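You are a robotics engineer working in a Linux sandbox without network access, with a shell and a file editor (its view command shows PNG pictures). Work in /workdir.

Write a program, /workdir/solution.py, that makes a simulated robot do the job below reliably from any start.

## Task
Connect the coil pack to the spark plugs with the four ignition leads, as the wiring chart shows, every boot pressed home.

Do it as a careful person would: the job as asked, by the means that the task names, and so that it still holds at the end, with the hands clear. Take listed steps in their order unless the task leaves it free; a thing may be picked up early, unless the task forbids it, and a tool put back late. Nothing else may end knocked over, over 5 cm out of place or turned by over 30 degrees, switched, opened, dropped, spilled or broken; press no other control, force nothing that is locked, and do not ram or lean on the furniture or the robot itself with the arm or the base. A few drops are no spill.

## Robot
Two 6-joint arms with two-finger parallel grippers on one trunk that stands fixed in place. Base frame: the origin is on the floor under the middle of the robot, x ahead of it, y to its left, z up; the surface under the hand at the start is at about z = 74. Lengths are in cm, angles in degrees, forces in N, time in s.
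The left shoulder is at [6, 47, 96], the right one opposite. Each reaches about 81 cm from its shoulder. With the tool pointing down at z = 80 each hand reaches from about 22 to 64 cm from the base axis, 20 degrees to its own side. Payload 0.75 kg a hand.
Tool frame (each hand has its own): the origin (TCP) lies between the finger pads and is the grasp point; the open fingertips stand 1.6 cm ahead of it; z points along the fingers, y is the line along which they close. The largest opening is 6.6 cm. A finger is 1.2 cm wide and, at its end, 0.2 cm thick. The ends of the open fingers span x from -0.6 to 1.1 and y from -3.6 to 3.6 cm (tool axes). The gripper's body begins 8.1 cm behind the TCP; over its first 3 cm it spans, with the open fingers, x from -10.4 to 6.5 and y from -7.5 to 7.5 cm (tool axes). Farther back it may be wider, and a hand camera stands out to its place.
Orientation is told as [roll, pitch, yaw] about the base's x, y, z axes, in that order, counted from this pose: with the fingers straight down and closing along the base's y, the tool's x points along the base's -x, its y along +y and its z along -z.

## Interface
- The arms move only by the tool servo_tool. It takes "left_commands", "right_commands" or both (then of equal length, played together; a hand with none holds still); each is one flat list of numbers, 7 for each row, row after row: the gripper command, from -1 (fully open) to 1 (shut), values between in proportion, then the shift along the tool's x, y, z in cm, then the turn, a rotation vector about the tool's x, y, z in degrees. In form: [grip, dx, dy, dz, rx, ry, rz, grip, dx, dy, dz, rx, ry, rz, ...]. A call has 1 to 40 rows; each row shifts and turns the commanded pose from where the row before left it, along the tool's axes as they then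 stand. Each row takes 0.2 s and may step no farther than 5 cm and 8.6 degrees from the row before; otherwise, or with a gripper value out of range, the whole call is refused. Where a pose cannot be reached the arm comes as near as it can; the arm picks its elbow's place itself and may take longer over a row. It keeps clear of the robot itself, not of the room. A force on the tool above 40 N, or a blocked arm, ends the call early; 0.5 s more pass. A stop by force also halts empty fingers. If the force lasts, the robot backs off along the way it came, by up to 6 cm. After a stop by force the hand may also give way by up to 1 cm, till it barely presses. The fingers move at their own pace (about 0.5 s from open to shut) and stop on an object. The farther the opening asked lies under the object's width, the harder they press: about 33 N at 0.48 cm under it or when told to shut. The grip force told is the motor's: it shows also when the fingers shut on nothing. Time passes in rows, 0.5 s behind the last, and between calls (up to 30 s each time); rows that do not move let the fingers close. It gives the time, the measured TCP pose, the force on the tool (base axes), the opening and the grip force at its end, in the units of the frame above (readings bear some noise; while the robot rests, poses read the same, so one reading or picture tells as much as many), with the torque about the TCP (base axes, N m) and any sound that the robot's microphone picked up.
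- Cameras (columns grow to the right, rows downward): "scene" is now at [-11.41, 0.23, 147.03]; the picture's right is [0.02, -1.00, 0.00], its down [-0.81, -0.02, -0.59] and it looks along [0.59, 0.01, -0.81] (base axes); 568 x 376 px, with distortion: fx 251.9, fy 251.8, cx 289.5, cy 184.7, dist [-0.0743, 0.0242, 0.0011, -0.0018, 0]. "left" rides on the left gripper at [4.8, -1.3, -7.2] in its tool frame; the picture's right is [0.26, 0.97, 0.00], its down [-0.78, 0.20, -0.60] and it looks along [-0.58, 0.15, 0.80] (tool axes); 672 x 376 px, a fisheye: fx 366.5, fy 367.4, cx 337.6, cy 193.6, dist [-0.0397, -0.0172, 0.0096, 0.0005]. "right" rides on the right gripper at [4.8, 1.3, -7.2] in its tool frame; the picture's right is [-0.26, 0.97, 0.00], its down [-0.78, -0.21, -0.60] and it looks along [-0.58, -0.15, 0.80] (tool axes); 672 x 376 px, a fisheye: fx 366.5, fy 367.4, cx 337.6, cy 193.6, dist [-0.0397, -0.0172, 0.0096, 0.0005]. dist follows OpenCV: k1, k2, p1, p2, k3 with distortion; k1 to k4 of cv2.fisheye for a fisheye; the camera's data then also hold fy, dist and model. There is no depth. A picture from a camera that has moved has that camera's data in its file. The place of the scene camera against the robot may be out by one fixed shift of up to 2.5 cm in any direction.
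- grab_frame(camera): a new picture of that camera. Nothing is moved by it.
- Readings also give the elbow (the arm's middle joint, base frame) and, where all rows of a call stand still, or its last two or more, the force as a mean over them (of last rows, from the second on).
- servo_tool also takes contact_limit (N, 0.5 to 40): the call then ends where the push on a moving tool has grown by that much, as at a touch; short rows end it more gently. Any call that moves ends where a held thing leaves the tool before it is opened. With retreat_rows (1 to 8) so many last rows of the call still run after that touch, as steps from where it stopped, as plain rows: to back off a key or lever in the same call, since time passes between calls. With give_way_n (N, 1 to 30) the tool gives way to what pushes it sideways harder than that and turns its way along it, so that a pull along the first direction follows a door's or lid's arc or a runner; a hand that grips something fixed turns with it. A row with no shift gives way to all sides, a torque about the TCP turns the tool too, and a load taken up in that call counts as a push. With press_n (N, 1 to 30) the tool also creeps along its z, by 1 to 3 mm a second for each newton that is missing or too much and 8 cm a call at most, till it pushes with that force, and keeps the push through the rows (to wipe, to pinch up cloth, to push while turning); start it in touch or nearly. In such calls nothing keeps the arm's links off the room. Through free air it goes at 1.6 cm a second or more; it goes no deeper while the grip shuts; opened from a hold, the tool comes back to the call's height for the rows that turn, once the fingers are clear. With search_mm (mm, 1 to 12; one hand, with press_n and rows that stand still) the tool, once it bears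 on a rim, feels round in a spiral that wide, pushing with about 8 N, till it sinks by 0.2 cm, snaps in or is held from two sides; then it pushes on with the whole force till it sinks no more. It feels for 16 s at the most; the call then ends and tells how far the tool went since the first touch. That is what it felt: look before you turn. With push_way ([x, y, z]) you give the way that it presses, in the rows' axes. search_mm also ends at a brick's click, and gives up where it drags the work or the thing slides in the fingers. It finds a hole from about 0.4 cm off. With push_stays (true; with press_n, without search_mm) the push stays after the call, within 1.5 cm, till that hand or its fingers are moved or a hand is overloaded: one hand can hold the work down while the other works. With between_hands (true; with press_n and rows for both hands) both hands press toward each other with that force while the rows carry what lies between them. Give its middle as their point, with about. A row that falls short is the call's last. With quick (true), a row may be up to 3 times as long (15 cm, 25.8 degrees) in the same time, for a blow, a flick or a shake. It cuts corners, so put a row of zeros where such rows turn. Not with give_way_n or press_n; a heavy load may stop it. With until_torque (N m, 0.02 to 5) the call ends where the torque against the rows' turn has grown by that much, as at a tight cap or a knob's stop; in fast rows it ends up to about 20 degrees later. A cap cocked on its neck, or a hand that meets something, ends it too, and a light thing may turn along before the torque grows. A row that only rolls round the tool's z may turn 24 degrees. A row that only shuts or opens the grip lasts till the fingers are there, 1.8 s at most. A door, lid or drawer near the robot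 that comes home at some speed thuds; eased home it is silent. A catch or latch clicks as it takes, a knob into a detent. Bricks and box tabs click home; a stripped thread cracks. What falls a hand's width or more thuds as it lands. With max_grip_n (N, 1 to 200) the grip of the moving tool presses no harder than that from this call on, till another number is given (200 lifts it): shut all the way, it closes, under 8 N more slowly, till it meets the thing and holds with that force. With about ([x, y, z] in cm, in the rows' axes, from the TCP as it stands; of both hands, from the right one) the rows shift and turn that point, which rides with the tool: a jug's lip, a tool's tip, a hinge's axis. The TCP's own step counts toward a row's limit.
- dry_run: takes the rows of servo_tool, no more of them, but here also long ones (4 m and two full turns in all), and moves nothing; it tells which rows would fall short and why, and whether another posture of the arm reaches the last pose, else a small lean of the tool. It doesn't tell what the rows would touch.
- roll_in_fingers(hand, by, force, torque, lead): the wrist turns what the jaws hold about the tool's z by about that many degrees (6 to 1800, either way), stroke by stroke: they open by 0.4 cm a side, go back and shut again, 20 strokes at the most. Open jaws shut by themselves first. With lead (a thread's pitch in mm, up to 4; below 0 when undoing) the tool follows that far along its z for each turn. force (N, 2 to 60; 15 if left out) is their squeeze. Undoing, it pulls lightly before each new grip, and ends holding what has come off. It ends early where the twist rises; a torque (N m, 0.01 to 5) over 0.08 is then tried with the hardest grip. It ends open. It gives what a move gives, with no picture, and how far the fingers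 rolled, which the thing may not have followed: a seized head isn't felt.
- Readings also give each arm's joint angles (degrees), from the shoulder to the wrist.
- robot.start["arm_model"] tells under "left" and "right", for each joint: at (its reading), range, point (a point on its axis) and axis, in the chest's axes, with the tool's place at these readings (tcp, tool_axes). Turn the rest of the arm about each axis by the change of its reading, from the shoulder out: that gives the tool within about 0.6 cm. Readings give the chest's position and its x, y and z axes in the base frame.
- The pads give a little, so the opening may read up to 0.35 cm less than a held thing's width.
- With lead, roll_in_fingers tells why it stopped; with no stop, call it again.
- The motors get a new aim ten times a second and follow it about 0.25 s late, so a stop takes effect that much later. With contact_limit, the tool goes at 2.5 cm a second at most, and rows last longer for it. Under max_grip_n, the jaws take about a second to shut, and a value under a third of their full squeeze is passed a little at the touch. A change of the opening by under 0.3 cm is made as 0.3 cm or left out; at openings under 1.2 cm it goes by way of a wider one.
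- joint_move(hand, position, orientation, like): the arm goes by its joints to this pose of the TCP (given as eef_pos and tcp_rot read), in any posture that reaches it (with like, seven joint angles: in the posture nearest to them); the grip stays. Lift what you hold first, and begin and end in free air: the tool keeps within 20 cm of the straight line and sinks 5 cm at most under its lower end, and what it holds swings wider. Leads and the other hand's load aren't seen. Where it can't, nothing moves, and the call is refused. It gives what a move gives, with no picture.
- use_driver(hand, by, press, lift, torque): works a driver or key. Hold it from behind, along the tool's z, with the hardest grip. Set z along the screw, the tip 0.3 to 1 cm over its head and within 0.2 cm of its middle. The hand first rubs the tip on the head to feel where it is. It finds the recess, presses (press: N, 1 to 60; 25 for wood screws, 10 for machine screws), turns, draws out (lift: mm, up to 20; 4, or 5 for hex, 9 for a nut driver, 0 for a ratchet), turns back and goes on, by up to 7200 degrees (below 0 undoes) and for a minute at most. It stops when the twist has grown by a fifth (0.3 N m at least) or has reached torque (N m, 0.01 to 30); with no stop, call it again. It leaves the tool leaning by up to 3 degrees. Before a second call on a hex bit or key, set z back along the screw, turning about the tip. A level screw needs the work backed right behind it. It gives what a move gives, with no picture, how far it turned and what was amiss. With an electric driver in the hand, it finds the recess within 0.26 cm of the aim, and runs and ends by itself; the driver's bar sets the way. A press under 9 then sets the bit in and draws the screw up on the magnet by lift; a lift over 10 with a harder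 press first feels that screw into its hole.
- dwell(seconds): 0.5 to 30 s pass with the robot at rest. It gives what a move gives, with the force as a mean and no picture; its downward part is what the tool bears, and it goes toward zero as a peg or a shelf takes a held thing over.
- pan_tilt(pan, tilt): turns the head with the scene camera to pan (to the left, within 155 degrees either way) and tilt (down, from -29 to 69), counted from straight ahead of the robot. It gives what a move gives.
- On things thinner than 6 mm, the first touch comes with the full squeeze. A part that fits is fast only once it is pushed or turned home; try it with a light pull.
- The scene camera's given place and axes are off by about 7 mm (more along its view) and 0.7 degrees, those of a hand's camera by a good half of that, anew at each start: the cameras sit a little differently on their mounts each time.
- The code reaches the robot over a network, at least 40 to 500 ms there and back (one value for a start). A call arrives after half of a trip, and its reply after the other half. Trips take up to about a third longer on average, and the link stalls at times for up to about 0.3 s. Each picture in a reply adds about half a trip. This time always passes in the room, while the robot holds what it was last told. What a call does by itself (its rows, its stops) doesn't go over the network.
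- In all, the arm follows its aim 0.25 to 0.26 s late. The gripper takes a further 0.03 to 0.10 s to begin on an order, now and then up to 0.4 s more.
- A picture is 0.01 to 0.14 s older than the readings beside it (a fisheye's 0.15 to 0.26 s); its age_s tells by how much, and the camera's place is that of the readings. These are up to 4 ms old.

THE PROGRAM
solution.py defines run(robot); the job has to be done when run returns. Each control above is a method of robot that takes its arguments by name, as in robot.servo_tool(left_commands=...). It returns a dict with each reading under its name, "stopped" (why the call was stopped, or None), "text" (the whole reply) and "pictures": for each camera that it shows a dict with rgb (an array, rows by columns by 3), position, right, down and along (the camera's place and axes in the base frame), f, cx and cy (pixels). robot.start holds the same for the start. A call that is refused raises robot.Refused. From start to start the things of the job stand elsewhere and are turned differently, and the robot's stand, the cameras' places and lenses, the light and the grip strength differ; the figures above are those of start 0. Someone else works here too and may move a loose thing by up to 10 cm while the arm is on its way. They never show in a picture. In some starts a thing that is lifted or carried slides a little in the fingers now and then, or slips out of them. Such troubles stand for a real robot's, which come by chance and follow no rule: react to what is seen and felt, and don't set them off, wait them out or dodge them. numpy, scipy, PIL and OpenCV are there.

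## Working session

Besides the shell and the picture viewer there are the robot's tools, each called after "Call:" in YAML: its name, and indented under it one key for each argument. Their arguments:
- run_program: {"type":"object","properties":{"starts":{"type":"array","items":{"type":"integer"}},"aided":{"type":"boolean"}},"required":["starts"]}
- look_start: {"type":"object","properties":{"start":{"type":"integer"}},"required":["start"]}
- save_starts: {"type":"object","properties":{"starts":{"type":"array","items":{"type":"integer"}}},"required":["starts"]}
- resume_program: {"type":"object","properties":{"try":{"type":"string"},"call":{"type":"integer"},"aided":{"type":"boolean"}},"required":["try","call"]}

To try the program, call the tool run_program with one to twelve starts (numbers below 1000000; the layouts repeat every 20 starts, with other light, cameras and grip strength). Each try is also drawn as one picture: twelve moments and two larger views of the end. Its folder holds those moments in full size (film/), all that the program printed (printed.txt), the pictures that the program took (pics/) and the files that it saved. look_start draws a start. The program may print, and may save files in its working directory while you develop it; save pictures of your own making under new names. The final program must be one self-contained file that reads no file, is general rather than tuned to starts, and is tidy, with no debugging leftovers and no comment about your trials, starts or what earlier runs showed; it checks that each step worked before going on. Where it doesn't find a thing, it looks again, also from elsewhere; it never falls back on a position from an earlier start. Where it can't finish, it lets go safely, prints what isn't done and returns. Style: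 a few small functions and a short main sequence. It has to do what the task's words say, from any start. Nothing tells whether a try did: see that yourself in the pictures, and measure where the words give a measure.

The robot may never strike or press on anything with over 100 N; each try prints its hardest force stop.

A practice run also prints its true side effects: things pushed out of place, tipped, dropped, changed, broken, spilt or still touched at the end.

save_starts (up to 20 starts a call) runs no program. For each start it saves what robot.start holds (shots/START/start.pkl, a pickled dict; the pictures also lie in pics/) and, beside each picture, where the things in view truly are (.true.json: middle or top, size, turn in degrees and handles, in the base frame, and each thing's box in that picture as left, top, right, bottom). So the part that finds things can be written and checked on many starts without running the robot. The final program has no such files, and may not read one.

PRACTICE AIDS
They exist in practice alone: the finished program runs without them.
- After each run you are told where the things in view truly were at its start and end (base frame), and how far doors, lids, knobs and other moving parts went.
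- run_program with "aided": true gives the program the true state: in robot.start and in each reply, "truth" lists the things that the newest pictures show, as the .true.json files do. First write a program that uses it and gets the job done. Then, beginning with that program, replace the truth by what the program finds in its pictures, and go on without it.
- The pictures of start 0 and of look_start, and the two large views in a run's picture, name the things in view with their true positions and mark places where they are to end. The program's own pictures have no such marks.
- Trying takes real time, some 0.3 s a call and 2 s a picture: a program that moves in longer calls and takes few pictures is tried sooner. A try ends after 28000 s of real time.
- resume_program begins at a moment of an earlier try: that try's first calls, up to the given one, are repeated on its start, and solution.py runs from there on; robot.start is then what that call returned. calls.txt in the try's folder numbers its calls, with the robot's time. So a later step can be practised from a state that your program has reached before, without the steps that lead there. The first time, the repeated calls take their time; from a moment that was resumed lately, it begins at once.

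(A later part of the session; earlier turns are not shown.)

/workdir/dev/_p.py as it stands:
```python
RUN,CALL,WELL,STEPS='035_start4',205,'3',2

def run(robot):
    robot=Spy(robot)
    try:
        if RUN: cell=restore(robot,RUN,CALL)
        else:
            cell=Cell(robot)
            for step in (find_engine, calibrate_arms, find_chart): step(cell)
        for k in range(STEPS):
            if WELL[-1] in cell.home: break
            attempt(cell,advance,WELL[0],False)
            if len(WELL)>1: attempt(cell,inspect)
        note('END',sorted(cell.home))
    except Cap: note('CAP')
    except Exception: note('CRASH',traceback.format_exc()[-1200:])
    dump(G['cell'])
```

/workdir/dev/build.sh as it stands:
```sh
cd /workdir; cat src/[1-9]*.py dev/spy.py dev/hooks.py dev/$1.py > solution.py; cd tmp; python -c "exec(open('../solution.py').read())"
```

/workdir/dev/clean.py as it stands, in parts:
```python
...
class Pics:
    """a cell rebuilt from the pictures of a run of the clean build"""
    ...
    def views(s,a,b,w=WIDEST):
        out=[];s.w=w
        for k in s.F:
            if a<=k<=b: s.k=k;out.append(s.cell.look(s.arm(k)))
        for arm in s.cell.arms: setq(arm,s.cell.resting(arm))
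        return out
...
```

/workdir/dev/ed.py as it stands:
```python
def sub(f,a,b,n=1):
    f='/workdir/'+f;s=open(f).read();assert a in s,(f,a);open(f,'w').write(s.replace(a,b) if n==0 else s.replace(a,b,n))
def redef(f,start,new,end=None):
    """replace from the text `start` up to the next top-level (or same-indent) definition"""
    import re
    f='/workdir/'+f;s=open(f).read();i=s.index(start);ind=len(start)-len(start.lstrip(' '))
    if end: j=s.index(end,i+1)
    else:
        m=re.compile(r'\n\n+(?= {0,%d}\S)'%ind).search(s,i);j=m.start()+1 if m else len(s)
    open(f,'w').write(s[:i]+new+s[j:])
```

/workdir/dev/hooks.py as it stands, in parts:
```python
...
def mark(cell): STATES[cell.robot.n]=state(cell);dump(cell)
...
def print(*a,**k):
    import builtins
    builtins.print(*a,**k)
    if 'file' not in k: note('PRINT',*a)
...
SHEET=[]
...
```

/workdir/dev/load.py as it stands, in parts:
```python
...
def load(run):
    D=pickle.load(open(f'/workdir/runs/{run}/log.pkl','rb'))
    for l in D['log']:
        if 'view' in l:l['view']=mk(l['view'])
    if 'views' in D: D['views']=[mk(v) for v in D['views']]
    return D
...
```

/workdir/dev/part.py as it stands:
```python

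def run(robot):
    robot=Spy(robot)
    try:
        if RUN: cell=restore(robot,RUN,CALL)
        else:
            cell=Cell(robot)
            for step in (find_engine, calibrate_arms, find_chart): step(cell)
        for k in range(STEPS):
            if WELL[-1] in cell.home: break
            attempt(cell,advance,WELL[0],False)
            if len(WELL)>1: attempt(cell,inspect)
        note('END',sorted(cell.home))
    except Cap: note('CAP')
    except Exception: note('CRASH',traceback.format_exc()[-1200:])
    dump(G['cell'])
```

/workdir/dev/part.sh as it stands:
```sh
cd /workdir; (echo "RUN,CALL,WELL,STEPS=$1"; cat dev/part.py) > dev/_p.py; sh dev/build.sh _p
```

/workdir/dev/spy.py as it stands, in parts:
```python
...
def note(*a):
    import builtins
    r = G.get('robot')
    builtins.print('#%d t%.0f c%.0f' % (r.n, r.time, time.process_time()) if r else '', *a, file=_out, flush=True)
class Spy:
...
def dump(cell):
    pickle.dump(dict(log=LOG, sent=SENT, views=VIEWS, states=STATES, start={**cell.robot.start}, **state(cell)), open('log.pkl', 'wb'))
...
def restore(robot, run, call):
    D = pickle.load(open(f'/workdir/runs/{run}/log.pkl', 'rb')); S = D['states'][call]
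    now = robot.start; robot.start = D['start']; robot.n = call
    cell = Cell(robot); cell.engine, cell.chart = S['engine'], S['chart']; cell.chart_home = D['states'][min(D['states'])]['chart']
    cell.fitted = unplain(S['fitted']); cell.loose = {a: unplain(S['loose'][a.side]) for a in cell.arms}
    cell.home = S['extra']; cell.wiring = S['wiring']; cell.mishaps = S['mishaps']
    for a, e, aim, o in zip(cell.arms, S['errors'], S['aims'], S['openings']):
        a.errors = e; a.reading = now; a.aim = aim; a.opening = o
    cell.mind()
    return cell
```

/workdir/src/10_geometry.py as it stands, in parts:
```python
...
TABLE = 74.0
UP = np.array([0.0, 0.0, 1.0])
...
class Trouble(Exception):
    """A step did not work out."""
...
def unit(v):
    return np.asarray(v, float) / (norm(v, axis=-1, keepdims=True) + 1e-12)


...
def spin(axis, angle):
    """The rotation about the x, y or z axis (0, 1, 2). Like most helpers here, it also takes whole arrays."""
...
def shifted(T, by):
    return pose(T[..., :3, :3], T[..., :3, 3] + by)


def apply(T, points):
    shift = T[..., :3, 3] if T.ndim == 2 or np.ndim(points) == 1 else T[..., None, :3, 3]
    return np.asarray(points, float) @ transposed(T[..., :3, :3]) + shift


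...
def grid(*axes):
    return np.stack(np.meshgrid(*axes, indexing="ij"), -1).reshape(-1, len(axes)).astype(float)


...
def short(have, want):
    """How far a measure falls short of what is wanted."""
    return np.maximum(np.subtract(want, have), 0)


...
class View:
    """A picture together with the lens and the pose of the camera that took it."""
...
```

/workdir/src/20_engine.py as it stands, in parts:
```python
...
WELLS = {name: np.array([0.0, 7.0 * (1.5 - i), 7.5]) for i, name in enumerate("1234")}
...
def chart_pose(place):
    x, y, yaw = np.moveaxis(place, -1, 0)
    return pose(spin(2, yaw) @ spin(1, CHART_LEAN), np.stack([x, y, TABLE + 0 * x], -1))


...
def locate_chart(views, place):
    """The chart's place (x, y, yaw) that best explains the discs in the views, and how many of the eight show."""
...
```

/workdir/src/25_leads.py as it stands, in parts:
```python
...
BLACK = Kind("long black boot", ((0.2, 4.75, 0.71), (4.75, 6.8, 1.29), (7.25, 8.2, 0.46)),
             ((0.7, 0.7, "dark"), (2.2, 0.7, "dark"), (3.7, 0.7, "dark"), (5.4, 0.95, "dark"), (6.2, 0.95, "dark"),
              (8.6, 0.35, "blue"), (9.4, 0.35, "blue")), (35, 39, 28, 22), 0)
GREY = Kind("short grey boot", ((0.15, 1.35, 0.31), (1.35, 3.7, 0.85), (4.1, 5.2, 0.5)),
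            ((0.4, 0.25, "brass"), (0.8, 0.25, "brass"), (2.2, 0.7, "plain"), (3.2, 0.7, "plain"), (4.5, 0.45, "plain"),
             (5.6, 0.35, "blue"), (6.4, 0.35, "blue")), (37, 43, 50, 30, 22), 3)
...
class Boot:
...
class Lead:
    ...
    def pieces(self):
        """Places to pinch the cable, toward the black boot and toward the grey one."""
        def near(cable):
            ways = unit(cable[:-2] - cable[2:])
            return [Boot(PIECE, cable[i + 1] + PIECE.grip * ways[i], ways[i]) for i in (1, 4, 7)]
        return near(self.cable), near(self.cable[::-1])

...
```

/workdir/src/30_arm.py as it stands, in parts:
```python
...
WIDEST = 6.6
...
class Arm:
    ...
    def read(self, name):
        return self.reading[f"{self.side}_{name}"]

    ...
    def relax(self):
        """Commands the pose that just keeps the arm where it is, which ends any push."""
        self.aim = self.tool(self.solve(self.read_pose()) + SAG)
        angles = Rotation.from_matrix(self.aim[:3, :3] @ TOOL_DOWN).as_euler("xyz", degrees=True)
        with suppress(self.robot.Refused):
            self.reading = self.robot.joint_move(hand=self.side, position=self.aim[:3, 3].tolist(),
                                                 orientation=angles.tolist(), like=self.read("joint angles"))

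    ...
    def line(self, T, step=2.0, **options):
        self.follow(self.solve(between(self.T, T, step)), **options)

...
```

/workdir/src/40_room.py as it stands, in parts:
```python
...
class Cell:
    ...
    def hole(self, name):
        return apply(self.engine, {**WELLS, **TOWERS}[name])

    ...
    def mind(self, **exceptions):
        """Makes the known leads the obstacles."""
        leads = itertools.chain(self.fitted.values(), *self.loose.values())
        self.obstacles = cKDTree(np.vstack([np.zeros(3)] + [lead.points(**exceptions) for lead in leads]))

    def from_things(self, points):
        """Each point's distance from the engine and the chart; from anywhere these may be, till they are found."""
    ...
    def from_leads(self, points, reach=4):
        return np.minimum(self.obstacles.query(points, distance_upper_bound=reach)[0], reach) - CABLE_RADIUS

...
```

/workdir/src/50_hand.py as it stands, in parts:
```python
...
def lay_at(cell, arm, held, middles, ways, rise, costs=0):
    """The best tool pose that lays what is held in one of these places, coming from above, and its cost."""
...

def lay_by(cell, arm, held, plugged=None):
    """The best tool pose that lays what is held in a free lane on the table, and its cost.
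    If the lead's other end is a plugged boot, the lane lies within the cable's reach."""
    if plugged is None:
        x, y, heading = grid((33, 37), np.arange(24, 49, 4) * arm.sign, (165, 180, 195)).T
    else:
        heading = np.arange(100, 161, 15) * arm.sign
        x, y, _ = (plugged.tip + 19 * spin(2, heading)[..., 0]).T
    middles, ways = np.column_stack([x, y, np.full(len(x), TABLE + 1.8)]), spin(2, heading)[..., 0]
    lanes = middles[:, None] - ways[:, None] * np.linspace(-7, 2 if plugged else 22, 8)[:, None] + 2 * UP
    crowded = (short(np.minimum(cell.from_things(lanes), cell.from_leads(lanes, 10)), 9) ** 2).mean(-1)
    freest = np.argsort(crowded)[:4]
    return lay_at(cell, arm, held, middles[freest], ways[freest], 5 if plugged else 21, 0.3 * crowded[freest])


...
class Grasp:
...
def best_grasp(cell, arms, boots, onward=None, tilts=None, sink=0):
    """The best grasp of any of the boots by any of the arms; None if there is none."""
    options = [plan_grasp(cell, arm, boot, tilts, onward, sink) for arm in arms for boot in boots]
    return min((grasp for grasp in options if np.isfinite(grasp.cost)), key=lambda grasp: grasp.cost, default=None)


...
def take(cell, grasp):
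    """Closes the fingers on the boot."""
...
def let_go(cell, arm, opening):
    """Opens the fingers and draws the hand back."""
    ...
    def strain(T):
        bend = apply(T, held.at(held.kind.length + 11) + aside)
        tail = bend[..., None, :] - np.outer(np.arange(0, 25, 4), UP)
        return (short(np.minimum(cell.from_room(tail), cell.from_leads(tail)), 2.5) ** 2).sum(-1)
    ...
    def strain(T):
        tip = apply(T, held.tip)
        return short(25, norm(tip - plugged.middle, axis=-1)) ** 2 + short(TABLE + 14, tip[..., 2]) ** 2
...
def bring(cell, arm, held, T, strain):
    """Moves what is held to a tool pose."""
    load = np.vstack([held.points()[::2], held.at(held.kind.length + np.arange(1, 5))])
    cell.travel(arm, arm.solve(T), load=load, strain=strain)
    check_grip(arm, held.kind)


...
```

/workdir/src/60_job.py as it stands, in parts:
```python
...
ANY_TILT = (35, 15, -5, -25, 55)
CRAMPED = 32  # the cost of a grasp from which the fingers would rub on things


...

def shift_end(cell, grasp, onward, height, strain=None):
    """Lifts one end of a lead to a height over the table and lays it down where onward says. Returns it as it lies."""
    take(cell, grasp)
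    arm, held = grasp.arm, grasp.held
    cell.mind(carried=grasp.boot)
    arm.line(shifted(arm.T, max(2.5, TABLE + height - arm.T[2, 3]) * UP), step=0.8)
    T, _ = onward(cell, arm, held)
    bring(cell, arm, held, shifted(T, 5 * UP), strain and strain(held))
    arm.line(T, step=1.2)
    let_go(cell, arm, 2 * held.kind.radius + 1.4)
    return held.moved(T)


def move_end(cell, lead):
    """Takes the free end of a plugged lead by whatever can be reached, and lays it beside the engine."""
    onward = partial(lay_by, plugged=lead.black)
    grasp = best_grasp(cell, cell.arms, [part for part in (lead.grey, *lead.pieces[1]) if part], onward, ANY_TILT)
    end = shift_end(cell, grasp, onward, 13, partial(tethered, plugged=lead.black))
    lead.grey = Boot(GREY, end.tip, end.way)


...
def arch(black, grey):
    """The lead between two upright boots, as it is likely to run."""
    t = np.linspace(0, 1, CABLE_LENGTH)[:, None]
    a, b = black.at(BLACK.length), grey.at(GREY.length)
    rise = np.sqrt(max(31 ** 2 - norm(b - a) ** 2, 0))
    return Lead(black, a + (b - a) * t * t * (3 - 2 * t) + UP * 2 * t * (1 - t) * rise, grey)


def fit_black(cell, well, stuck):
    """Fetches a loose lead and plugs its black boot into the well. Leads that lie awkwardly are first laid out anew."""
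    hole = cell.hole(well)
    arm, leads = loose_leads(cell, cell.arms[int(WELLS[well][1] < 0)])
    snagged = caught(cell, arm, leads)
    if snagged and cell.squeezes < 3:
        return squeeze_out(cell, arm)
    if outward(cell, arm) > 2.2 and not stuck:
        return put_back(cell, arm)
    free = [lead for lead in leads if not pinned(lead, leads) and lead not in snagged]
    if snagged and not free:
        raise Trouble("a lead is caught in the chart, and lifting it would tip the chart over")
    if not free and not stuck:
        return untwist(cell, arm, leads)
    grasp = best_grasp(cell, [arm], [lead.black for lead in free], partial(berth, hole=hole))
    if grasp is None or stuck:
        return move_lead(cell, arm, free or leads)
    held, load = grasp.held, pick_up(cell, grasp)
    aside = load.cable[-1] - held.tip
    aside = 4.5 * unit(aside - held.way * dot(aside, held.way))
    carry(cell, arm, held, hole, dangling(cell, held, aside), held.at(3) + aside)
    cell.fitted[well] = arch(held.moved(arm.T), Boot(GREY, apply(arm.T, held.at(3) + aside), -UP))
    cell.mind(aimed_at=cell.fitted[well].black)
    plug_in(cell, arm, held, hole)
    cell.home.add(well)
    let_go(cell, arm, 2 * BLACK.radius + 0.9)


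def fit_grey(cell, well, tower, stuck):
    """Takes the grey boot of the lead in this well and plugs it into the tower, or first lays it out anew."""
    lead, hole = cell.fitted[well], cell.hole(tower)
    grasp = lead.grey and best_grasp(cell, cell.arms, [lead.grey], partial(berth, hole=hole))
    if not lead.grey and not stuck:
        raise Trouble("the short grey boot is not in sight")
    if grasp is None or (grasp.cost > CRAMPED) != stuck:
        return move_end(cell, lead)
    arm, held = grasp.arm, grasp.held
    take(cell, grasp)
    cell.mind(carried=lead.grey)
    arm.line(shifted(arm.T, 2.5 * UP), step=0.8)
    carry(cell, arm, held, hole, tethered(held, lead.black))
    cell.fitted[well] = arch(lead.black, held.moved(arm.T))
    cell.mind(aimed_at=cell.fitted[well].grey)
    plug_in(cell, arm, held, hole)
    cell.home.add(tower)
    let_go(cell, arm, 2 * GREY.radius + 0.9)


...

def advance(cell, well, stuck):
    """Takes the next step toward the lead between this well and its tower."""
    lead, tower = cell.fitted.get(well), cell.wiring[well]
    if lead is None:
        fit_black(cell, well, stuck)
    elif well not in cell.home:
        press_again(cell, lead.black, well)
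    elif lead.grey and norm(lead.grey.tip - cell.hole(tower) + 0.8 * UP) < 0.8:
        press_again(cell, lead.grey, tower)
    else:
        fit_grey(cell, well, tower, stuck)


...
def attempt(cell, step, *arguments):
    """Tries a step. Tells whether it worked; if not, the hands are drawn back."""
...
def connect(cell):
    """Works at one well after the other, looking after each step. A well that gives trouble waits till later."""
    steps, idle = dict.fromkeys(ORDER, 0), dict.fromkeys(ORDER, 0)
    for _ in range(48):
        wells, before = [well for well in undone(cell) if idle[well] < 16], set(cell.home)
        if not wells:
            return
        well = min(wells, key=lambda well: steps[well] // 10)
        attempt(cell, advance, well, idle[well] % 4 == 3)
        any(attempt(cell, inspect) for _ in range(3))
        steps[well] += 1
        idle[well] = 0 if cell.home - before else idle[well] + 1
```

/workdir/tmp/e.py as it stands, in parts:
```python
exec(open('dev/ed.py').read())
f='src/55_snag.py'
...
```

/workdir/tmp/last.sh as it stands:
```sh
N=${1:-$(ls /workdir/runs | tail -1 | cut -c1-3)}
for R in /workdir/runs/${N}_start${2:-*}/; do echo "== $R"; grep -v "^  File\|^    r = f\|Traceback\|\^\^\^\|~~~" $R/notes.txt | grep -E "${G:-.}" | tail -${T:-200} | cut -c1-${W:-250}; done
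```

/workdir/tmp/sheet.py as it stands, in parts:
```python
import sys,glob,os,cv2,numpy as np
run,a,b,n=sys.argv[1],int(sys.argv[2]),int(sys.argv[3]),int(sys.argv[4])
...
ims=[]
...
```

```bash
cd /workdir && sed -n '496,516p' runs/066_start102/calls.txt | tr '\n' ';'; ls runs/066_start102/pics | grep png | sed 's/.png//' | sort -n | awk -F_ '$1>=430 && $1<=575' | tr '\n' ' '; ls runs/066_start102/pics | grep png | sed 's/.png//' | sort -n | awk -F_ '$1<=80' | tr '\n' ' '
```

```text
496 1102.8 s servo_tool;497 1103.7 s servo_tool;498 1104.9 s servo_tool;499 1105.8 s servo_tool;500 1107.0 s servo_tool;501 1107.9 s servo_tool;502 1108.9 s servo_tool;503 1109.8 s servo_tool;504 1110.8 s servo_tool;505 1111.8 s servo_tool;506 1112.7 s servo_tool;507 1113.7 s servo_tool;508 1115.0 s servo_tool;509 1116.6 s servo_tool;510 1126.4 s servo_tool;511 1129.6 s servo_tool;512 1131.3 s servo_tool;513 1132.3 s joint_move;514 1133.7 s servo_tool;515 1137.8 s servo_tool;516 1141.5 s servo_tool;433_left 437_right 440_right 470_left 473_right 476_left 479_right 482_left 485_right 490_right 493_right 496_left 499_right 505_right 524_left 527_right 530_left 534_left 537_right 540_right 543_left 549_left 572_left 575_right 000_left 000_right 000_scene 007_scene 011_left 014_left 018_left 022_left 026_left 030_left 034_left 039_right 043_right 047_right 051_right 055_right 059_right 063_right 069_left 074_right 076_scene 080_left 
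```

```bash
cd /workdir && sed -n '412,500p' runs/066_start102/calls.txt | sed 's/ s servo_tool//' | tr '\n' ';'; ls runs/066_start102/pics | sort -n | tail -2; grep -c grab runs/066_start102/calls.txt
```

```text
412 889.8;413 894.8;414 899.8;415 900.8 s joint_move;416 902.1;417 906.1;418 908.8;419 909.8;420 910.0 s grab_frame;421 912.9;422 913.8;423 914.1 s grab_frame;424 918.6;425 919.6;426 919.8 s grab_frame;427 923.1;428 924.1;429 924.3 s grab_frame;430 927.0;431 928.0;432 928.2 s grab_frame;433 935.6;434 936.5;435 936.8 s grab_frame;436 946.0;437 947.2;438 948.2;439 948.4 s grab_frame;440 951.1;441 952.0;442 952.3 s grab_frame;443 969.0;444 970.0;445 970.2 s grab_frame;446 974.4;447 975.4;448 975.6 s grab_frame;449 982.7;450 989.5;451 997.4;452 998.4;453 998.6 s grab_frame;454 1000.4;455 1001.4;456 1002.3;457 1003.2;458 1004.2;459 1005.4;460 1006.5;461 1008.0 s joint_move;462 1008.9 s joint_move;463 1009.9 s joint_move;464 1010.9 s joint_move;465 1011.8 s joint_move;466 1013.2;467 1017.1;468 1024.1;469 1025.1 s joint_move;470 1029.0;471 1030.0;472 1030.2 s grab_frame;473 1035.0;474 1035.9;475 1036.2 s grab_frame;476 1038.6;477 1039.6;478 1039.8 s grab_frame;479 1043.3;480 1044.3;481 1044.5 s grab_frame;482 1046.7;483 1047.6;484 1047.9 s grab_frame;485 1068.3;486 1069.2;487 1069.5 s grab_frame;488 1075.3;489 1076.3;490 1076.5 s grab_frame;491 1083.9;492 1091.1;493 1099.6;494 1100.6;495 1100.8 s grab_frame;496 1102.8;497 1103.7;498 1104.9;499 1105.8;500 1107.0;1441_left.json
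1441_left.png
292
```

```bash
cd /workdir && cat > dev/mkstate.py <<'EOF'
# python dev/mkstate.py RUN START ex ey CALL fittedwells homeset : a log.pkl for restore() from a clean run's pictures
exec(open('dev/load.py').read());exec(open('dev/clean.py').read())
run,start,ex,ey,call,wells,home=sys.argv[1:8]
S=pickle.load(open(f'shots/{start}/start.pkl','rb'));_load=load;load=lambda r:dict(start=S)
P=Pics(run,(float(ex),float(ey)));cell=P.cell
ks=[k for k in P.F if k>0][14:16];V=P.views(ks[0],ks[1])
place,count=locate_chart(V,np.r_[apply(cell.engine,[12,0,0])[:2],0]);print(cell.engine[:3,3],place,count)
wiring=dict(zip('1234','BDCA'))
def pl(b): return dict(boot=b.kind is BLACK,tip=b.tip,way=b.way,score=b.score,squash=b.squash)
fitted={}
for w in wells:
    black=Boot(BLACK,cell.hole(w)-BLACK.depth*UP,-UP)
    grey=Boot(GREY,cell.hole(wiring[w])-GREY.depth*UP if wiring[w] in home else cell.hole(w)+[3,0,0],-UP)
    l=arch(black,grey);fitted[w]=dict(lead=[pl(black),l.cable,pl(grey)])
path=f'runs/{run}/log.pkl';D=pickle.load(open(path,'rb')) if os.path.exists(path) else dict(start=S,states={},log=[],sent=[],views=[])
D['states'][int(call)]=dict(engine=cell.engine,chart=chart_pose(place),errors=[a.errors for a in cell.arms],fitted=fitted,loose=dict(left=[],right=[]),extra=set(home),wiring=wiring,mishaps=[],aims=[None,None],openings=[WIDEST]*2)
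pickle.dump(D,open(path,'wb'))
EOF
python dev/mkstate.py 066_start102 102 48 -10 450 231 231DC
python - <<'EOF'
exec(open('dev/ed.py').read())
sub('dev/spy.py',"a.errors = e; a.reading = now; a.aim = aim; a.opening = o","a.errors = e; a.reading = now; a.aim = aim; a.opening = o\n        if aim is None: a.relax()")
EOF
cat > dev/exp.py <<'EOF'
def put(cell,lead,place,way,tag):
    arm=cell.arms[0];way=unit(way);place=apply(cell.engine,place);best=None
    for part,d in zip((lead.grey,*lead.pieces[1]),(0,4.15,7.15,10.15)):
        if part is None: continue
        onward=partial(lay_at,middles=[place-d*way],ways=[way],rise=3)
        g=best_grasp(cell,cell.arms,[part],onward,ANY_TILT)
        if g and (best is None or g.cost+0.5*d<best[0]): best=(g.cost+0.5*d,g,onward,d)
    if best is None: raise Trouble('no way '+tag)
    c,g,onward,d=best
    note('PUT',tag,g.arm.side,'d',d,'cost %.1f'%g.cost,g.held.way)
    end=shift_end(cell,g,onward,13,partial(tethered,plugged=lead.black))
    lead.grey=Boot(GREY,end.middle+(d+GREY.grip)*end.way,end.way)
def report(cell):
    attempt(cell,inspect);l=cell.fitted['1']
    g=l.grey and best_grasp(cell,cell.arms,[l.grey],partial(berth,hole=cell.hole('B')))
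    note('RESULT',l.grey and (apply(inv(cell.engine),l.grey.middle),l.grey.way,round(l.grey.score,2)),'top %.0f'%l.cable[:,2].max(),g and (g.arm.side,round(g.cost,1),g.held.way))
    v=View(cell.robot.grab_frame(camera='scene')['pictures']['scene']);SHEET.append(cv2.resize(v.rgb[70:220,190:390],None,fx=2,fy=2))
    ims=SHEET+[SHEET[0]*0]*(-len(SHEET)%4);cv2.imwrite('sheet.png',np.vstack([np.hstack(ims[i:i+4]) for i in range(0,len(ims),4)])[...,::-1].astype(np.uint8))
def run(robot):
    robot=Spy(robot)
    try:
        cell=restore(robot,'066_start102',450)
        report(cell)
        for place,way in OPTIONS:
            attempt(cell,put,cell.fitted['1'],np.array(place,float),way,str((place,way)))
            report(cell);mark(cell)
    except Exception: note('CRASH',traceback.format_exc()[-1200:])
    dump(G['cell'])
EOF
(echo "OPTIONS=[((-3.5,12.5,10.8),(0,0,-1)),((-10,13,4),(0,0,-1)),((-11,19,1.8),(0,-1,0)),((-3.5,12.5,10.8),(0,0,-1)),((-4,21,3.5),(0,0,-1)),((-10,13,4),(0,0,-1))]"; cat dev/exp.py) > dev/_p.py; sh dev/build.sh _p
```

```text
[48.14 -9.48 74.  ] [61.16 -8.17  8.6 ] 8
```

Call:
resume_program:
  try: "066_start102"
  call: 450
  aided: true

```text
start 102: the program ran to its end; ended at 1744 s after 304 calls; force stops 0; side effects: none; picture: runs/068_start102/film.png
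truly, at the start (base frame, cm): blue ignition lead middle [52.0, 30.6, 74.6]; long black boot middle [38.6, 28.5, 75.3], turned -71.0 degrees; short grey boot middle [41.9, 24.6, 74.8], turned -71.0 degrees; blue ignition lead middle [46.2, 11.1, 74.5]; long black boot middle [34.6, 17.4, 75.3], turned -114.0 degrees; short grey boot middle [34.3, 12.2, 74.8], turned -115.0 degrees; blue ignition lead middle [46.2, -32.1, 74.6]; long black boot middle [32.8, -34.1, 75.3], turned -71.0 degrees; short grey boot middle [36.2, -37.9, 74.8], turned -72.0 degrees; blue ignition lead middle [51.5, -46.2, 74.6]; long black boot middle [38.0, -46.6, 75.3], turned -78.0 degrees; short grey boot middle [40.8, -50.9, 74.8], turned -79.0 degrees; wiring chart middle [70.5, -7.5, 87.3], turned -81.0 degrees
truly, at the end (base frame, cm): blue ignition lead middle [42.1, 4.4, 89.8]; long black boot middle [48.0, 0.5, 80.2], turned -163.0 degrees; short grey boot middle [41.0, 2.0, 77.2], turned 180.0 degrees; blue ignition lead middle [41.5, -9.6, 92.2]; long black boot middle [48.0, -6.5, 80.2], turned -121.0 degrees; short grey boot middle [35.5, -15.4, 80.8], turned -123.0 degrees; blue ignition lead middle [46.2, -32.1, 74.6]; long black boot middle [32.8, -34.1, 75.3], turned -71.0 degrees; short grey boot middle [36.2, -37.9, 74.8], turned -72.0 degrees; blue ignition lead middle [40.8, -11.4, 91.7]; long black boot middle [48.0, -13.5, 80.2], turned 18.0 degrees; short grey boot middle [35.5, -11.8, 80.8], turned -129.0 degrees
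```

```bash
cd /workdir; G='PUT|RESULT|PRINT|CRASH|Error|took|call' sh tmp/last.sh
```

```text
== /workdir/runs/068_start102/
#475 t1052 c16 RESULT (array([ 0.27,  8.5 , 10.05]), array([ 0.59,  0.08, -0.8 ]), np.float64(0.38)) top 101 ('right', np.float64(31.4), array([0.64, 0.  , 0.77]))
#476 t1052 c17 PUT ((-3.5, 12.5, 10.8), (0, 0, -1)) right d 4.15 cost 8.6 [0.82 0.   0.57]
#491 t1075 c18  took [ 0.13 -0.03 -0.34] w 0.55 32.8
#520 t1146 c34 RESULT (array([-4.13, 11.22, 10.42]), array([ 0.01,  0.33, -0.95]), np.float64(0.8)) top 102 ('left', np.float64(3.2), array([0.8, 0. , 0.6]))
#521 t1146 c35 PUT ((-10, 13, 4), (0, 0, -1)) left d 0 cost 3.1 [0.82 0.   0.57]
#534 t1164 c35  took [-0.25  0.15 -0.36] w 1.56 33.5
#564 t1253 c53 RESULT (array([-6.64,  8.2 ,  5.84]), array([ 0.04,  0.05, -1.  ]), np.float64(0.47)) top 99 None
#565 t1253 c54 PUT ((-11, 19, 1.8), (0, -1, 0)) left d 4.15 cost 8.2 [0.97 0.   0.26]
#576 t1271 c54  took [-0.04 -0.2   0.04] w 0.53 32.7
#607 t1371 c71 RESULT None top 96 None
#608 t1371 c72 PUT ((-3.5, 12.5, 10.8), (0, 0, -1)) left d 4.15 cost 9.1 [0.97 0.   0.26]
#621 t1391 c73  took [-0.24  0.11 -0.24] w 0.55 33.4
#654 t1499 c90 RESULT (array([-4.29, 11.92, 10.1 ]), array([ 0.56, -0.06, -0.83]), np.float64(0.73)) top 101 ('left', np.float64(3.5), array([0.73, 0.  , 0.68]))
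#655 t1499 c91 PUT ((-4, 21, 3.5), (0, 0, -1)) left d 0 cost 3.5 [0.82 0.   0.57]
#669 t1522 c91  took [-0.08  0.03 -0.36] w 1.54 33.7
#698 t1600 c105 RESULT (array([-3.14, 15.87,  3.84]), array([ 0.59,  0.03, -0.81]), np.float64(0.67)) top 96 ('left', np.float64(81.1), array([0.87, 0.  , 0.5 ]))
#699 t1600 c106 PUT ((-10, 13, 4), (0, 0, -1)) left d 7.15 cost 8.2 [0.97 0.   0.26]
#712 t1620 c106  took [-0.19  0.03  0.11] w 0.53 32.7
#753 t1743 c125 RESULT (array([-7.35, 12.23,  4.04]), array([ 0.34, -0.25, -0.91]), np.float64(0.33)) top 96 ('left', np.float64(5.9), array([0.64, 0.  , 0.77]))
```

```bash
cd /workdir && python - <<'EOF'
import glob,re
rows=[]
for f in sorted(glob.glob('runs/0[3-6]*/notes.txt')):
    steps=re.split(r'(?=#\d+ t\d+ c\d+ STEP)',open(f).read())
    for s in steps:
        if 'STEP' not in s or 'MOVE_END' in s: continue
        c=[(float(x),a) for a,x in re.findall(r'plan (\w+) grey ([\d.]+|inf)',s)]
        if not c or 'plan left black' in s or 'plan right black' in s: continue
        w=re.search(r'STEP (\d)',s).group(1)
        pr=re.findall(r'PRINT Setback: (.{0,60})',s)
        rows.append((min(c),w,f.split('/')[1],'pressed' in s,pr))
rows.sort()
print(len(rows));print([r[0][0] for r in rows])
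for r in rows:
    if r[0][0]>9 or not r[3] or r[4]: print(r)
EOF
```

```text
83
[3.2, 3.2, 3.2, 3.2, 3.2, 3.2, 3.2, 3.2, 3.2, 3.2, 3.2, 3.2, 3.2, 3.2, 3.2, 3.2, 3.2, 3.2, 3.2, 3.2, 3.2, 3.2, 3.2, 3.2, 3.2, 3.2, 3.2, 3.2, 3.2, 3.2, 3.3, 3.4, 3.5, 3.6, 3.7, 3.8, 4.0, 5.2, 5.2, 5.3, 5.3, 5.4, 5.4, 5.5, 5.5, 5.7, 5.7, 5.8, 5.9, 6.0, 6.3, 6.3, 6.4, 6.4, 6.5, 6.7, 7.0, 7.0, 7.0, 7.4, 7.6, 7.7, 8.2, 8.5, 9.3, 9.8, 10.0, 10.3, 10.5, 12.3, 14.9, 21.3, 21.4, 24.3, 27.7, 30.6, 34.6, 38.2, 39.3, 39.4, 39.7, 41.9, 49.9]
((5.2, 'right'), '3', '035_start4', False, ['the right hand has no room to plug in the short grey boot'])
((7.0, 'left'), '2', '050_start20', False, [])
((7.0, 'right'), '3', '050_start26', False, [])
((7.7, 'left'), '2', '058_start51', False, [])
((8.2, 'right'), '4', '058_start38', False, ['the right arm was stopped (stopped in row 7 (right hand): th'])
((9.3, 'right'), '4', '050_start33', True, [])
((9.8, 'right'), '4', '035_start19', True, ['the right arm was stopped (stopped in row 2 (right hand): th', 'the right arm was stopped (out of reach)', 'the right arm was stopped (out of reach)', 'the right arm was stopped (stopped in row 4 (right hand): th'])
((10.0, 'right'), '4', '035_start0', True, [])
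((10.3, 'left'), '4', '050_start27', True, [])
((10.5, 'right'), '3', '050_start31', True, [])
((12.3, 'left'), '1', '058_start35', True, [])
((14.9, 'left'), '2', '050_start31', False, [])
((21.3, 'left'), '1', '058_start25', True, [])
((21.4, 'left'), '2', '058_start51', False, [])
((24.3, 'right'), '4', '061_start38', True, [])
((27.7, 'right'), '4', '035_start6', True, [])
((30.6, 'right'), '4', '058_start35', True, [])
((34.6, 'right'), '3', '050_start31', False, ['the right arm was stopped (stopped in row 5 (right hand): th'])
((38.2, 'right'), '4', '058_start38', False, ['the short grey boot is no longer where it was'])
((39.3, 'right'), '4', '058_start38', False, ['the right arm was stopped (stopped in row 1 (right hand): th'])
((39.4, 'right'), '4', '058_start38', False, ['the right hand does not hold the short grey boot properly'])
((39.7, 'right'), '4', '058_start38', False, ['the short grey boot is no longer where it was'])
((41.9, 'right'), '4', '058_start38', False, ['the right hand does not hold the short grey boot properly'])
((49.9, 'right'), '4', '058_start38', False, ['the right arm was stopped (stopped in row 11 (right hand): t'])
```

```bash
cd /workdir && python - <<'EOF'
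exec(open('dev/ed.py').read())
redef('src/50_hand.py','def lay_by','''def lay_by(cell, arm, held):
    """The best tool pose that lays what is held in a free lane on the table, and its cost."""
    x, y, heading = grid((33, 37), np.arange(24, 49, 4) * arm.sign, (165, 180, 195)).T
    middles, ways = np.column_stack([x, y, np.full(len(x), TABLE + 1.8)]), spin(2, heading)[..., 0]
    lanes = middles[:, None] - ways[:, None] * np.linspace(-7, 22, 8)[:, None] + 2 * UP
    crowded = (short(np.minimum(cell.from_things(lanes), cell.from_leads(lanes, 10)), 9) ** 2).mean(-1)
    freest = np.argsort(crowded)[:4]
    return lay_at(cell, arm, held, middles[freest], ways[freest], 21, 0.3 * crowded[freest])
''')
redef('src/60_job.py','def shift_end','''def shift_end(cell, grasp, onward, height, strain=None):
    """Lifts one end of a lead to a height over the table and sets it down where onward says."""
    take(cell, grasp)
    arm, held = grasp.arm, grasp.held
    cell.mind(carried=grasp.boot)
    arm.line(shifted(arm.T, max(2.5, TABLE + height - arm.T[2, 3]) * UP), step=0.8)
    T, _ = onward(cell, arm, held)
    bring(cell, arm, held, shifted(T, 5 * UP), strain and strain(held))
    arm.line(T, step=1.2)
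    let_go(cell, arm, 2 * held.kind.radius + 1.4)
''')
redef('src/60_job.py','def move_end','''def move_end(cell, well):
    """Takes the free end of a plugged lead by whatever can be reached, and stands it on the cover before its well."""
    lead, swing = cell.fitted[well], -np.sign(WELLS[well][1]) * cell.random.uniform(15, 40)
    foot, options = apply(cell.engine, WELLS[well] + spin(2, swing) @ [-4.2, 0, 0.3]), []
    for part, reach in zip((lead.grey, *lead.pieces[1]), (GREY.grip, 7.2, 10.2, 13.2)):
        onward = partial(lay_at, middles=[foot + reach * UP], ways=[-UP], rise=3, costs=reach / 2)
        grasp = part and best_grasp(cell, cell.arms, [part], onward, ANY_TILT)
        options += [(grasp, onward)] if grasp else []
    if not options:
        raise Trouble("no hand can get at the lead's free end")
    shift_end(cell, *min(options, key=lambda option: option[0].cost), 13, partial(tethered, plugged=lead.black))
    cell.fitted[well] = arch(lead.black, Boot(GREY, foot, -UP))
''')
sub('src/60_job.py','''CRAMPED = 32  # the cost of a grasp from which the fingers would rub on things
''','''COST_LIMITS = (18, 30, np.inf, 0)  # try by try, how awkward a grasp of a grey boot may be before the boot is moved
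''')
sub('src/60_job.py','''def fit_grey(cell, well, tower, stuck):
    """Takes the grey boot of the lead in this well and plugs it into the tower, or first lays it out anew."""
''','''def fit_grey(cell, well, tower, tries):
    """Takes the grey boot of the lead in this well and plugs it into the tower, or first moves it to a better place."""
''')
sub('src/60_job.py','''    if not lead.grey and not stuck:
        raise Trouble("the short grey boot is not in sight")
    if grasp is None or (grasp.cost > CRAMPED) != stuck:
        return move_end(cell, lead)
''','''    if not lead.grey and tries < 2:
        raise Trouble("the short grey boot is not in sight")
    if grasp is None or grasp.cost > COST_LIMITS[tries]:
        return move_end(cell, well)
''')
sub('src/60_job.py','''def advance(cell, well, stuck):
    """Takes the next step toward the lead between this well and its tower."""
''','''def advance(cell, well, tries):
    """Takes the next step toward the lead between this well and its tower. Each fourth try goes another way."""
''')
sub('src/60_job.py','fit_black(cell, well, stuck)\n    elif','fit_black(cell, well, stuck=tries == 3)\n    elif')
sub('src/60_job.py','        fit_grey(cell, well, tower, stuck)','        fit_grey(cell, well, tower, tries)')
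sub('src/60_job.py','idle[well] % 4 == 3)','idle[well] % 4)')
EOF
sed -n '/^def move_end/,/^def untwist/p' src/60_job.py; awk 'length>120{print FILENAME": "FNR": "length}' src/*.py; python tmp/sheet.py 066_start101 0 10000 1 >/dev/null; grep -v 'servo_tool\|grab_frame' runs/066_start101/calls.txt | tr '\n' ';'; echo; grep -v 'servo_tool\|grab_frame' runs/066_start103/calls.txt | tr '\n' ';'
```

```text
def move_end(cell, well):
    """Takes the free end of a plugged lead by whatever can be reached, and stands it on the cover before its well."""
    lead, swing = cell.fitted[well], -np.sign(WELLS[well][1]) * cell.random.uniform(15, 40)
    foot, options = apply(cell.engine, WELLS[well] + spin(2, swing) @ [-4.2, 0, 0.3]), []
    for part, reach in zip((lead.grey, *lead.pieces[1]), (GREY.grip, 7.2, 10.2, 13.2)):
        onward = partial(lay_at, middles=[foot + reach * UP], ways=[-UP], rise=3, costs=reach / 2)
        grasp = part and best_grasp(cell, cell.arms, [part], onward, ANY_TILT)
        options += [(grasp, onward)] if grasp else []
    if not options:
        raise Trouble("no hand can get at the lead's free end")
    shift_end(cell, *min(options, key=lambda option: option[0].cost), 13, partial(tethered, plugged=lead.black))
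    cell.fitted[well] = arch(lead.black, Boot(GREY, foot, -UP))


def untwist(cell, arm, leads):
1 0.9 s joint_move;3 4.2 s joint_move;5 7.6 s pan_tilt;121 239.1 s joint_move;199 376.2 s joint_move;284 549.6 s joint_move;358 695.1 s joint_move;446 862.8 s joint_move;492 955.4 s joint_move;493 956.2 s joint_move;494 957.0 s joint_move;495 957.7 s joint_move;496 958.5 s joint_move;500 969.6 s joint_move;569 1093.5 s joint_move;645 1272.5 s joint_move;698 1386.7 s joint_move;699 1387.4 s joint_move;700 1388.2 s joint_move;701 1388.9 s joint_move;798 1578.1 s joint_move;818 1633.3 s joint_move;819 1634.0 s joint_move;820 1634.8 s joint_move;821 1635.6 s joint_move;
1 1.0 s joint_move;3 4.2 s joint_move;5 8.3 s pan_tilt;121 258.3 s joint_move;187 376.4 s joint_move;270 557.5 s joint_move;348 722.4 s joint_move;351 726.8 s joint_move;352 727.7 s joint_move;354 733.9 s joint_move;355 734.8 s joint_move;356 735.8 s joint_move;360 748.1 s joint_move;441 921.1 s joint_move;511 1090.3 s joint_move;590 1276.8 s joint_move;660 1432.0 s joint_move;689 1505.7 s joint_move;690 1506.6 s joint_move;691 1507.5 s joint_move;692 1508.4 s joint_move;
```

```bash
cd /workdir && python - <<'EOF'
exec(open('dev/ed.py').read())
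sub('dev/part.py',"        for k in range(STEPS):","        if len(WELL)>2: attempt(cell,inspect)\n        for k in range(STEPS):")
sub('dev/part.py',"attempt(cell,advance,WELL[0],False)","attempt(cell,advance,WELL[0],k%4 if len(WELL)>1 else 0)")
EOF
sh dev/part.sh "'066_start102',450,'1-B',4"
```

```text
(no output)
```

Call:
resume_program:
  try: "066_start102"
  call: 450
  aided: true

```text
start 102: the program ran to its end; ended at 1300 s after 153 calls; force stops 0; side effects: none; picture: runs/069_start102/film.png
truly, at the start (base frame, cm): blue ignition lead middle [52.0, 30.6, 74.6]; long black boot middle [38.6, 28.5, 75.3], turned -71.0 degrees; short grey boot middle [41.9, 24.6, 74.8], turned -71.0 degrees; blue ignition lead middle [46.2, 11.1, 74.5]; long black boot middle [34.6, 17.4, 75.3], turned -114.0 degrees; short grey boot middle [34.3, 12.2, 74.8], turned -115.0 degrees; blue ignition lead middle [46.2, -32.1, 74.6]; long black boot middle [32.8, -34.1, 75.3], turned -71.0 degrees; short grey boot middle [36.2, -37.9, 74.8], turned -72.0 degrees; blue ignition lead middle [51.5, -46.2, 74.6]; long black boot middle [38.0, -46.6, 75.3], turned -78.0 degrees; short grey boot middle [40.8, -50.9, 74.8], turned -79.0 degrees; wiring chart middle [70.5, -7.5, 87.3], turned -81.0 degrees
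truly, at the end (base frame, cm): blue ignition lead middle [41.6, -4.5, 92.5]; long black boot middle [48.0, 0.5, 80.2], turned -163.0 degrees; short grey boot middle [35.5, -8.2, 80.8], turned -168.0 degrees; blue ignition lead middle [41.5, -9.6, 92.2]; long black boot middle [48.0, -6.5, 80.2], turned -121.0 degrees; short grey boot middle [35.5, -15.4, 80.8], turned -123.0 degrees; blue ignition lead middle [46.2, -32.1, 74.6]; long black boot middle [32.8, -34.1, 75.3], turned -71.0 degrees; short grey boot middle [36.2, -37.9, 74.8], turned -72.0 degrees; blue ignition lead middle [40.8, -11.4, 91.7]; long black boot middle [48.0, -13.5, 80.2], turned 18.0 degrees; short grey boot middle [35.5, -11.8, 80.8], turned -129.0 degrees
```

```bash
cd /workdir; G='STEP|MOVE|PRINT|CRASH|Error|took|call|plan|inspected|pressed|END' W=170 sh tmp/last.sh
```

```text
== /workdir/runs/069_start102/
#475 t1051 c14  inspected 1 7 [black [48.1  1.  76.8] [ 0. -0. -1.] s0.53 -> grey [50.1 -0.8 81.6] [ 0.59  0.06 -0.81] s0.39 n37 top101]
#475 t1051 c14 STEP 1 0 ['1', '2', '3', 'C', 'D']
#475 t1051 c14  plan left grey 33.4 head 0 pitch 7 q[  66.   61.   68. -100.   67.  124.] [0.73 0.   0.68] 1.2
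#475 t1051 c14  plan right grey 31.6 head 0 pitch 7 q[  65.   57.   75. -102.   67.  138.] [0.73 0.   0.68] 1.2
#475 t1051 c14  MOVE_END
#475 t1051 c14  plan left grey 30.8 head 4 pitch 19 q[ 66.  58.  63. -83.  63. 114.] [0.57 0.   0.82] 1.2
#475 t1051 c14  plan right grey 28.7 head 4 pitch 19 q[ 63.  50.  80. -95.  55. 128.] [0.57 0.   0.82] 1.2
#475 t1051 c14  plan left of 13.1 head -9 pitch 3 q[  66.   52.   82. -113.   65.  129.] [0.82 0.   0.57] 0.7
#475 t1051 c14  plan right of 12.2 head 7 pitch 1 q[  66.   51.   85. -113.   68.  139.] [0.82 0.   0.57] 0.7
#475 t1051 c14  plan left of 13.7 head -25 pitch -6 q[  64.   47.   95. -137.   67.  128.] [0.97 0.   0.26] 0.7
#475 t1051 c15  plan right of 13.7 head 7 pitch 3 q[  67.   45.   91. -110.   67.  153.] [0.82 0.   0.57] 0.7
#475 t1051 c15  plan left of 14.6 head -21 pitch -5 q[  67.   44.   95. -129.   66.  148.] [0.97 0.   0.26] 0.7
#475 t1051 c15  plan right of 14.6 head -1 pitch -4 q[  70.   48.   83. -105.   79.  127.] [0.97 0.   0.26] 0.7
#491 t1074 c16  took [ 0.12 -0.19 -0.14] w 0.5 32.8
#520 t1144 c30  inspected 1 15 [black [48.   1.  76.8] [ 0.01 -0.01 -1.  ] s0.51 -> grey [43.3  2.2 81.5] [-0.05  0.28 -0.96] s0.71 n37 top102]
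#520 t1144 c30 STEP 1 1 ['1', '2', '3', 'C', 'D']
#520 t1144 c31  plan left grey 3.2 head -81 pitch 53 q[ 44.  37.  83.  39.  36. -64.] [0.8 0.  0.6] 0.7
#520 t1144 c31  plan right grey 3.8 head -1 pitch 34 q[ 67.  49.  71. -66.  57. 124.] [0.87 0.   0.5 ] 0.7
#534 t1161 c31  took [-0.25  0.08 -0.35] w 1.58 33.1
#564 t1213 c34    call servo_tool {'press_n': 17, 'give_way_n': 1} {'heard': 'snap'} 
#565 t1218 c34  pressed grey 17 [-0.01 -0.13 -1.45] [ 0.02  0.01 -1.  ] [0.2, 3.2, 16.1] true [-0.23 -0.34 -1.36] [-0.01  0.03 -1.  ]
#603 t1300 c54 END ['1', '2', '3', 'B', 'C', 'D']
```

```bash
cd /workdir && cat src/*.py > solution.py && python -c "import solution" && mkdir -p old/src9 && cp src/*.py old/src9/
```

```text
(no output)
```

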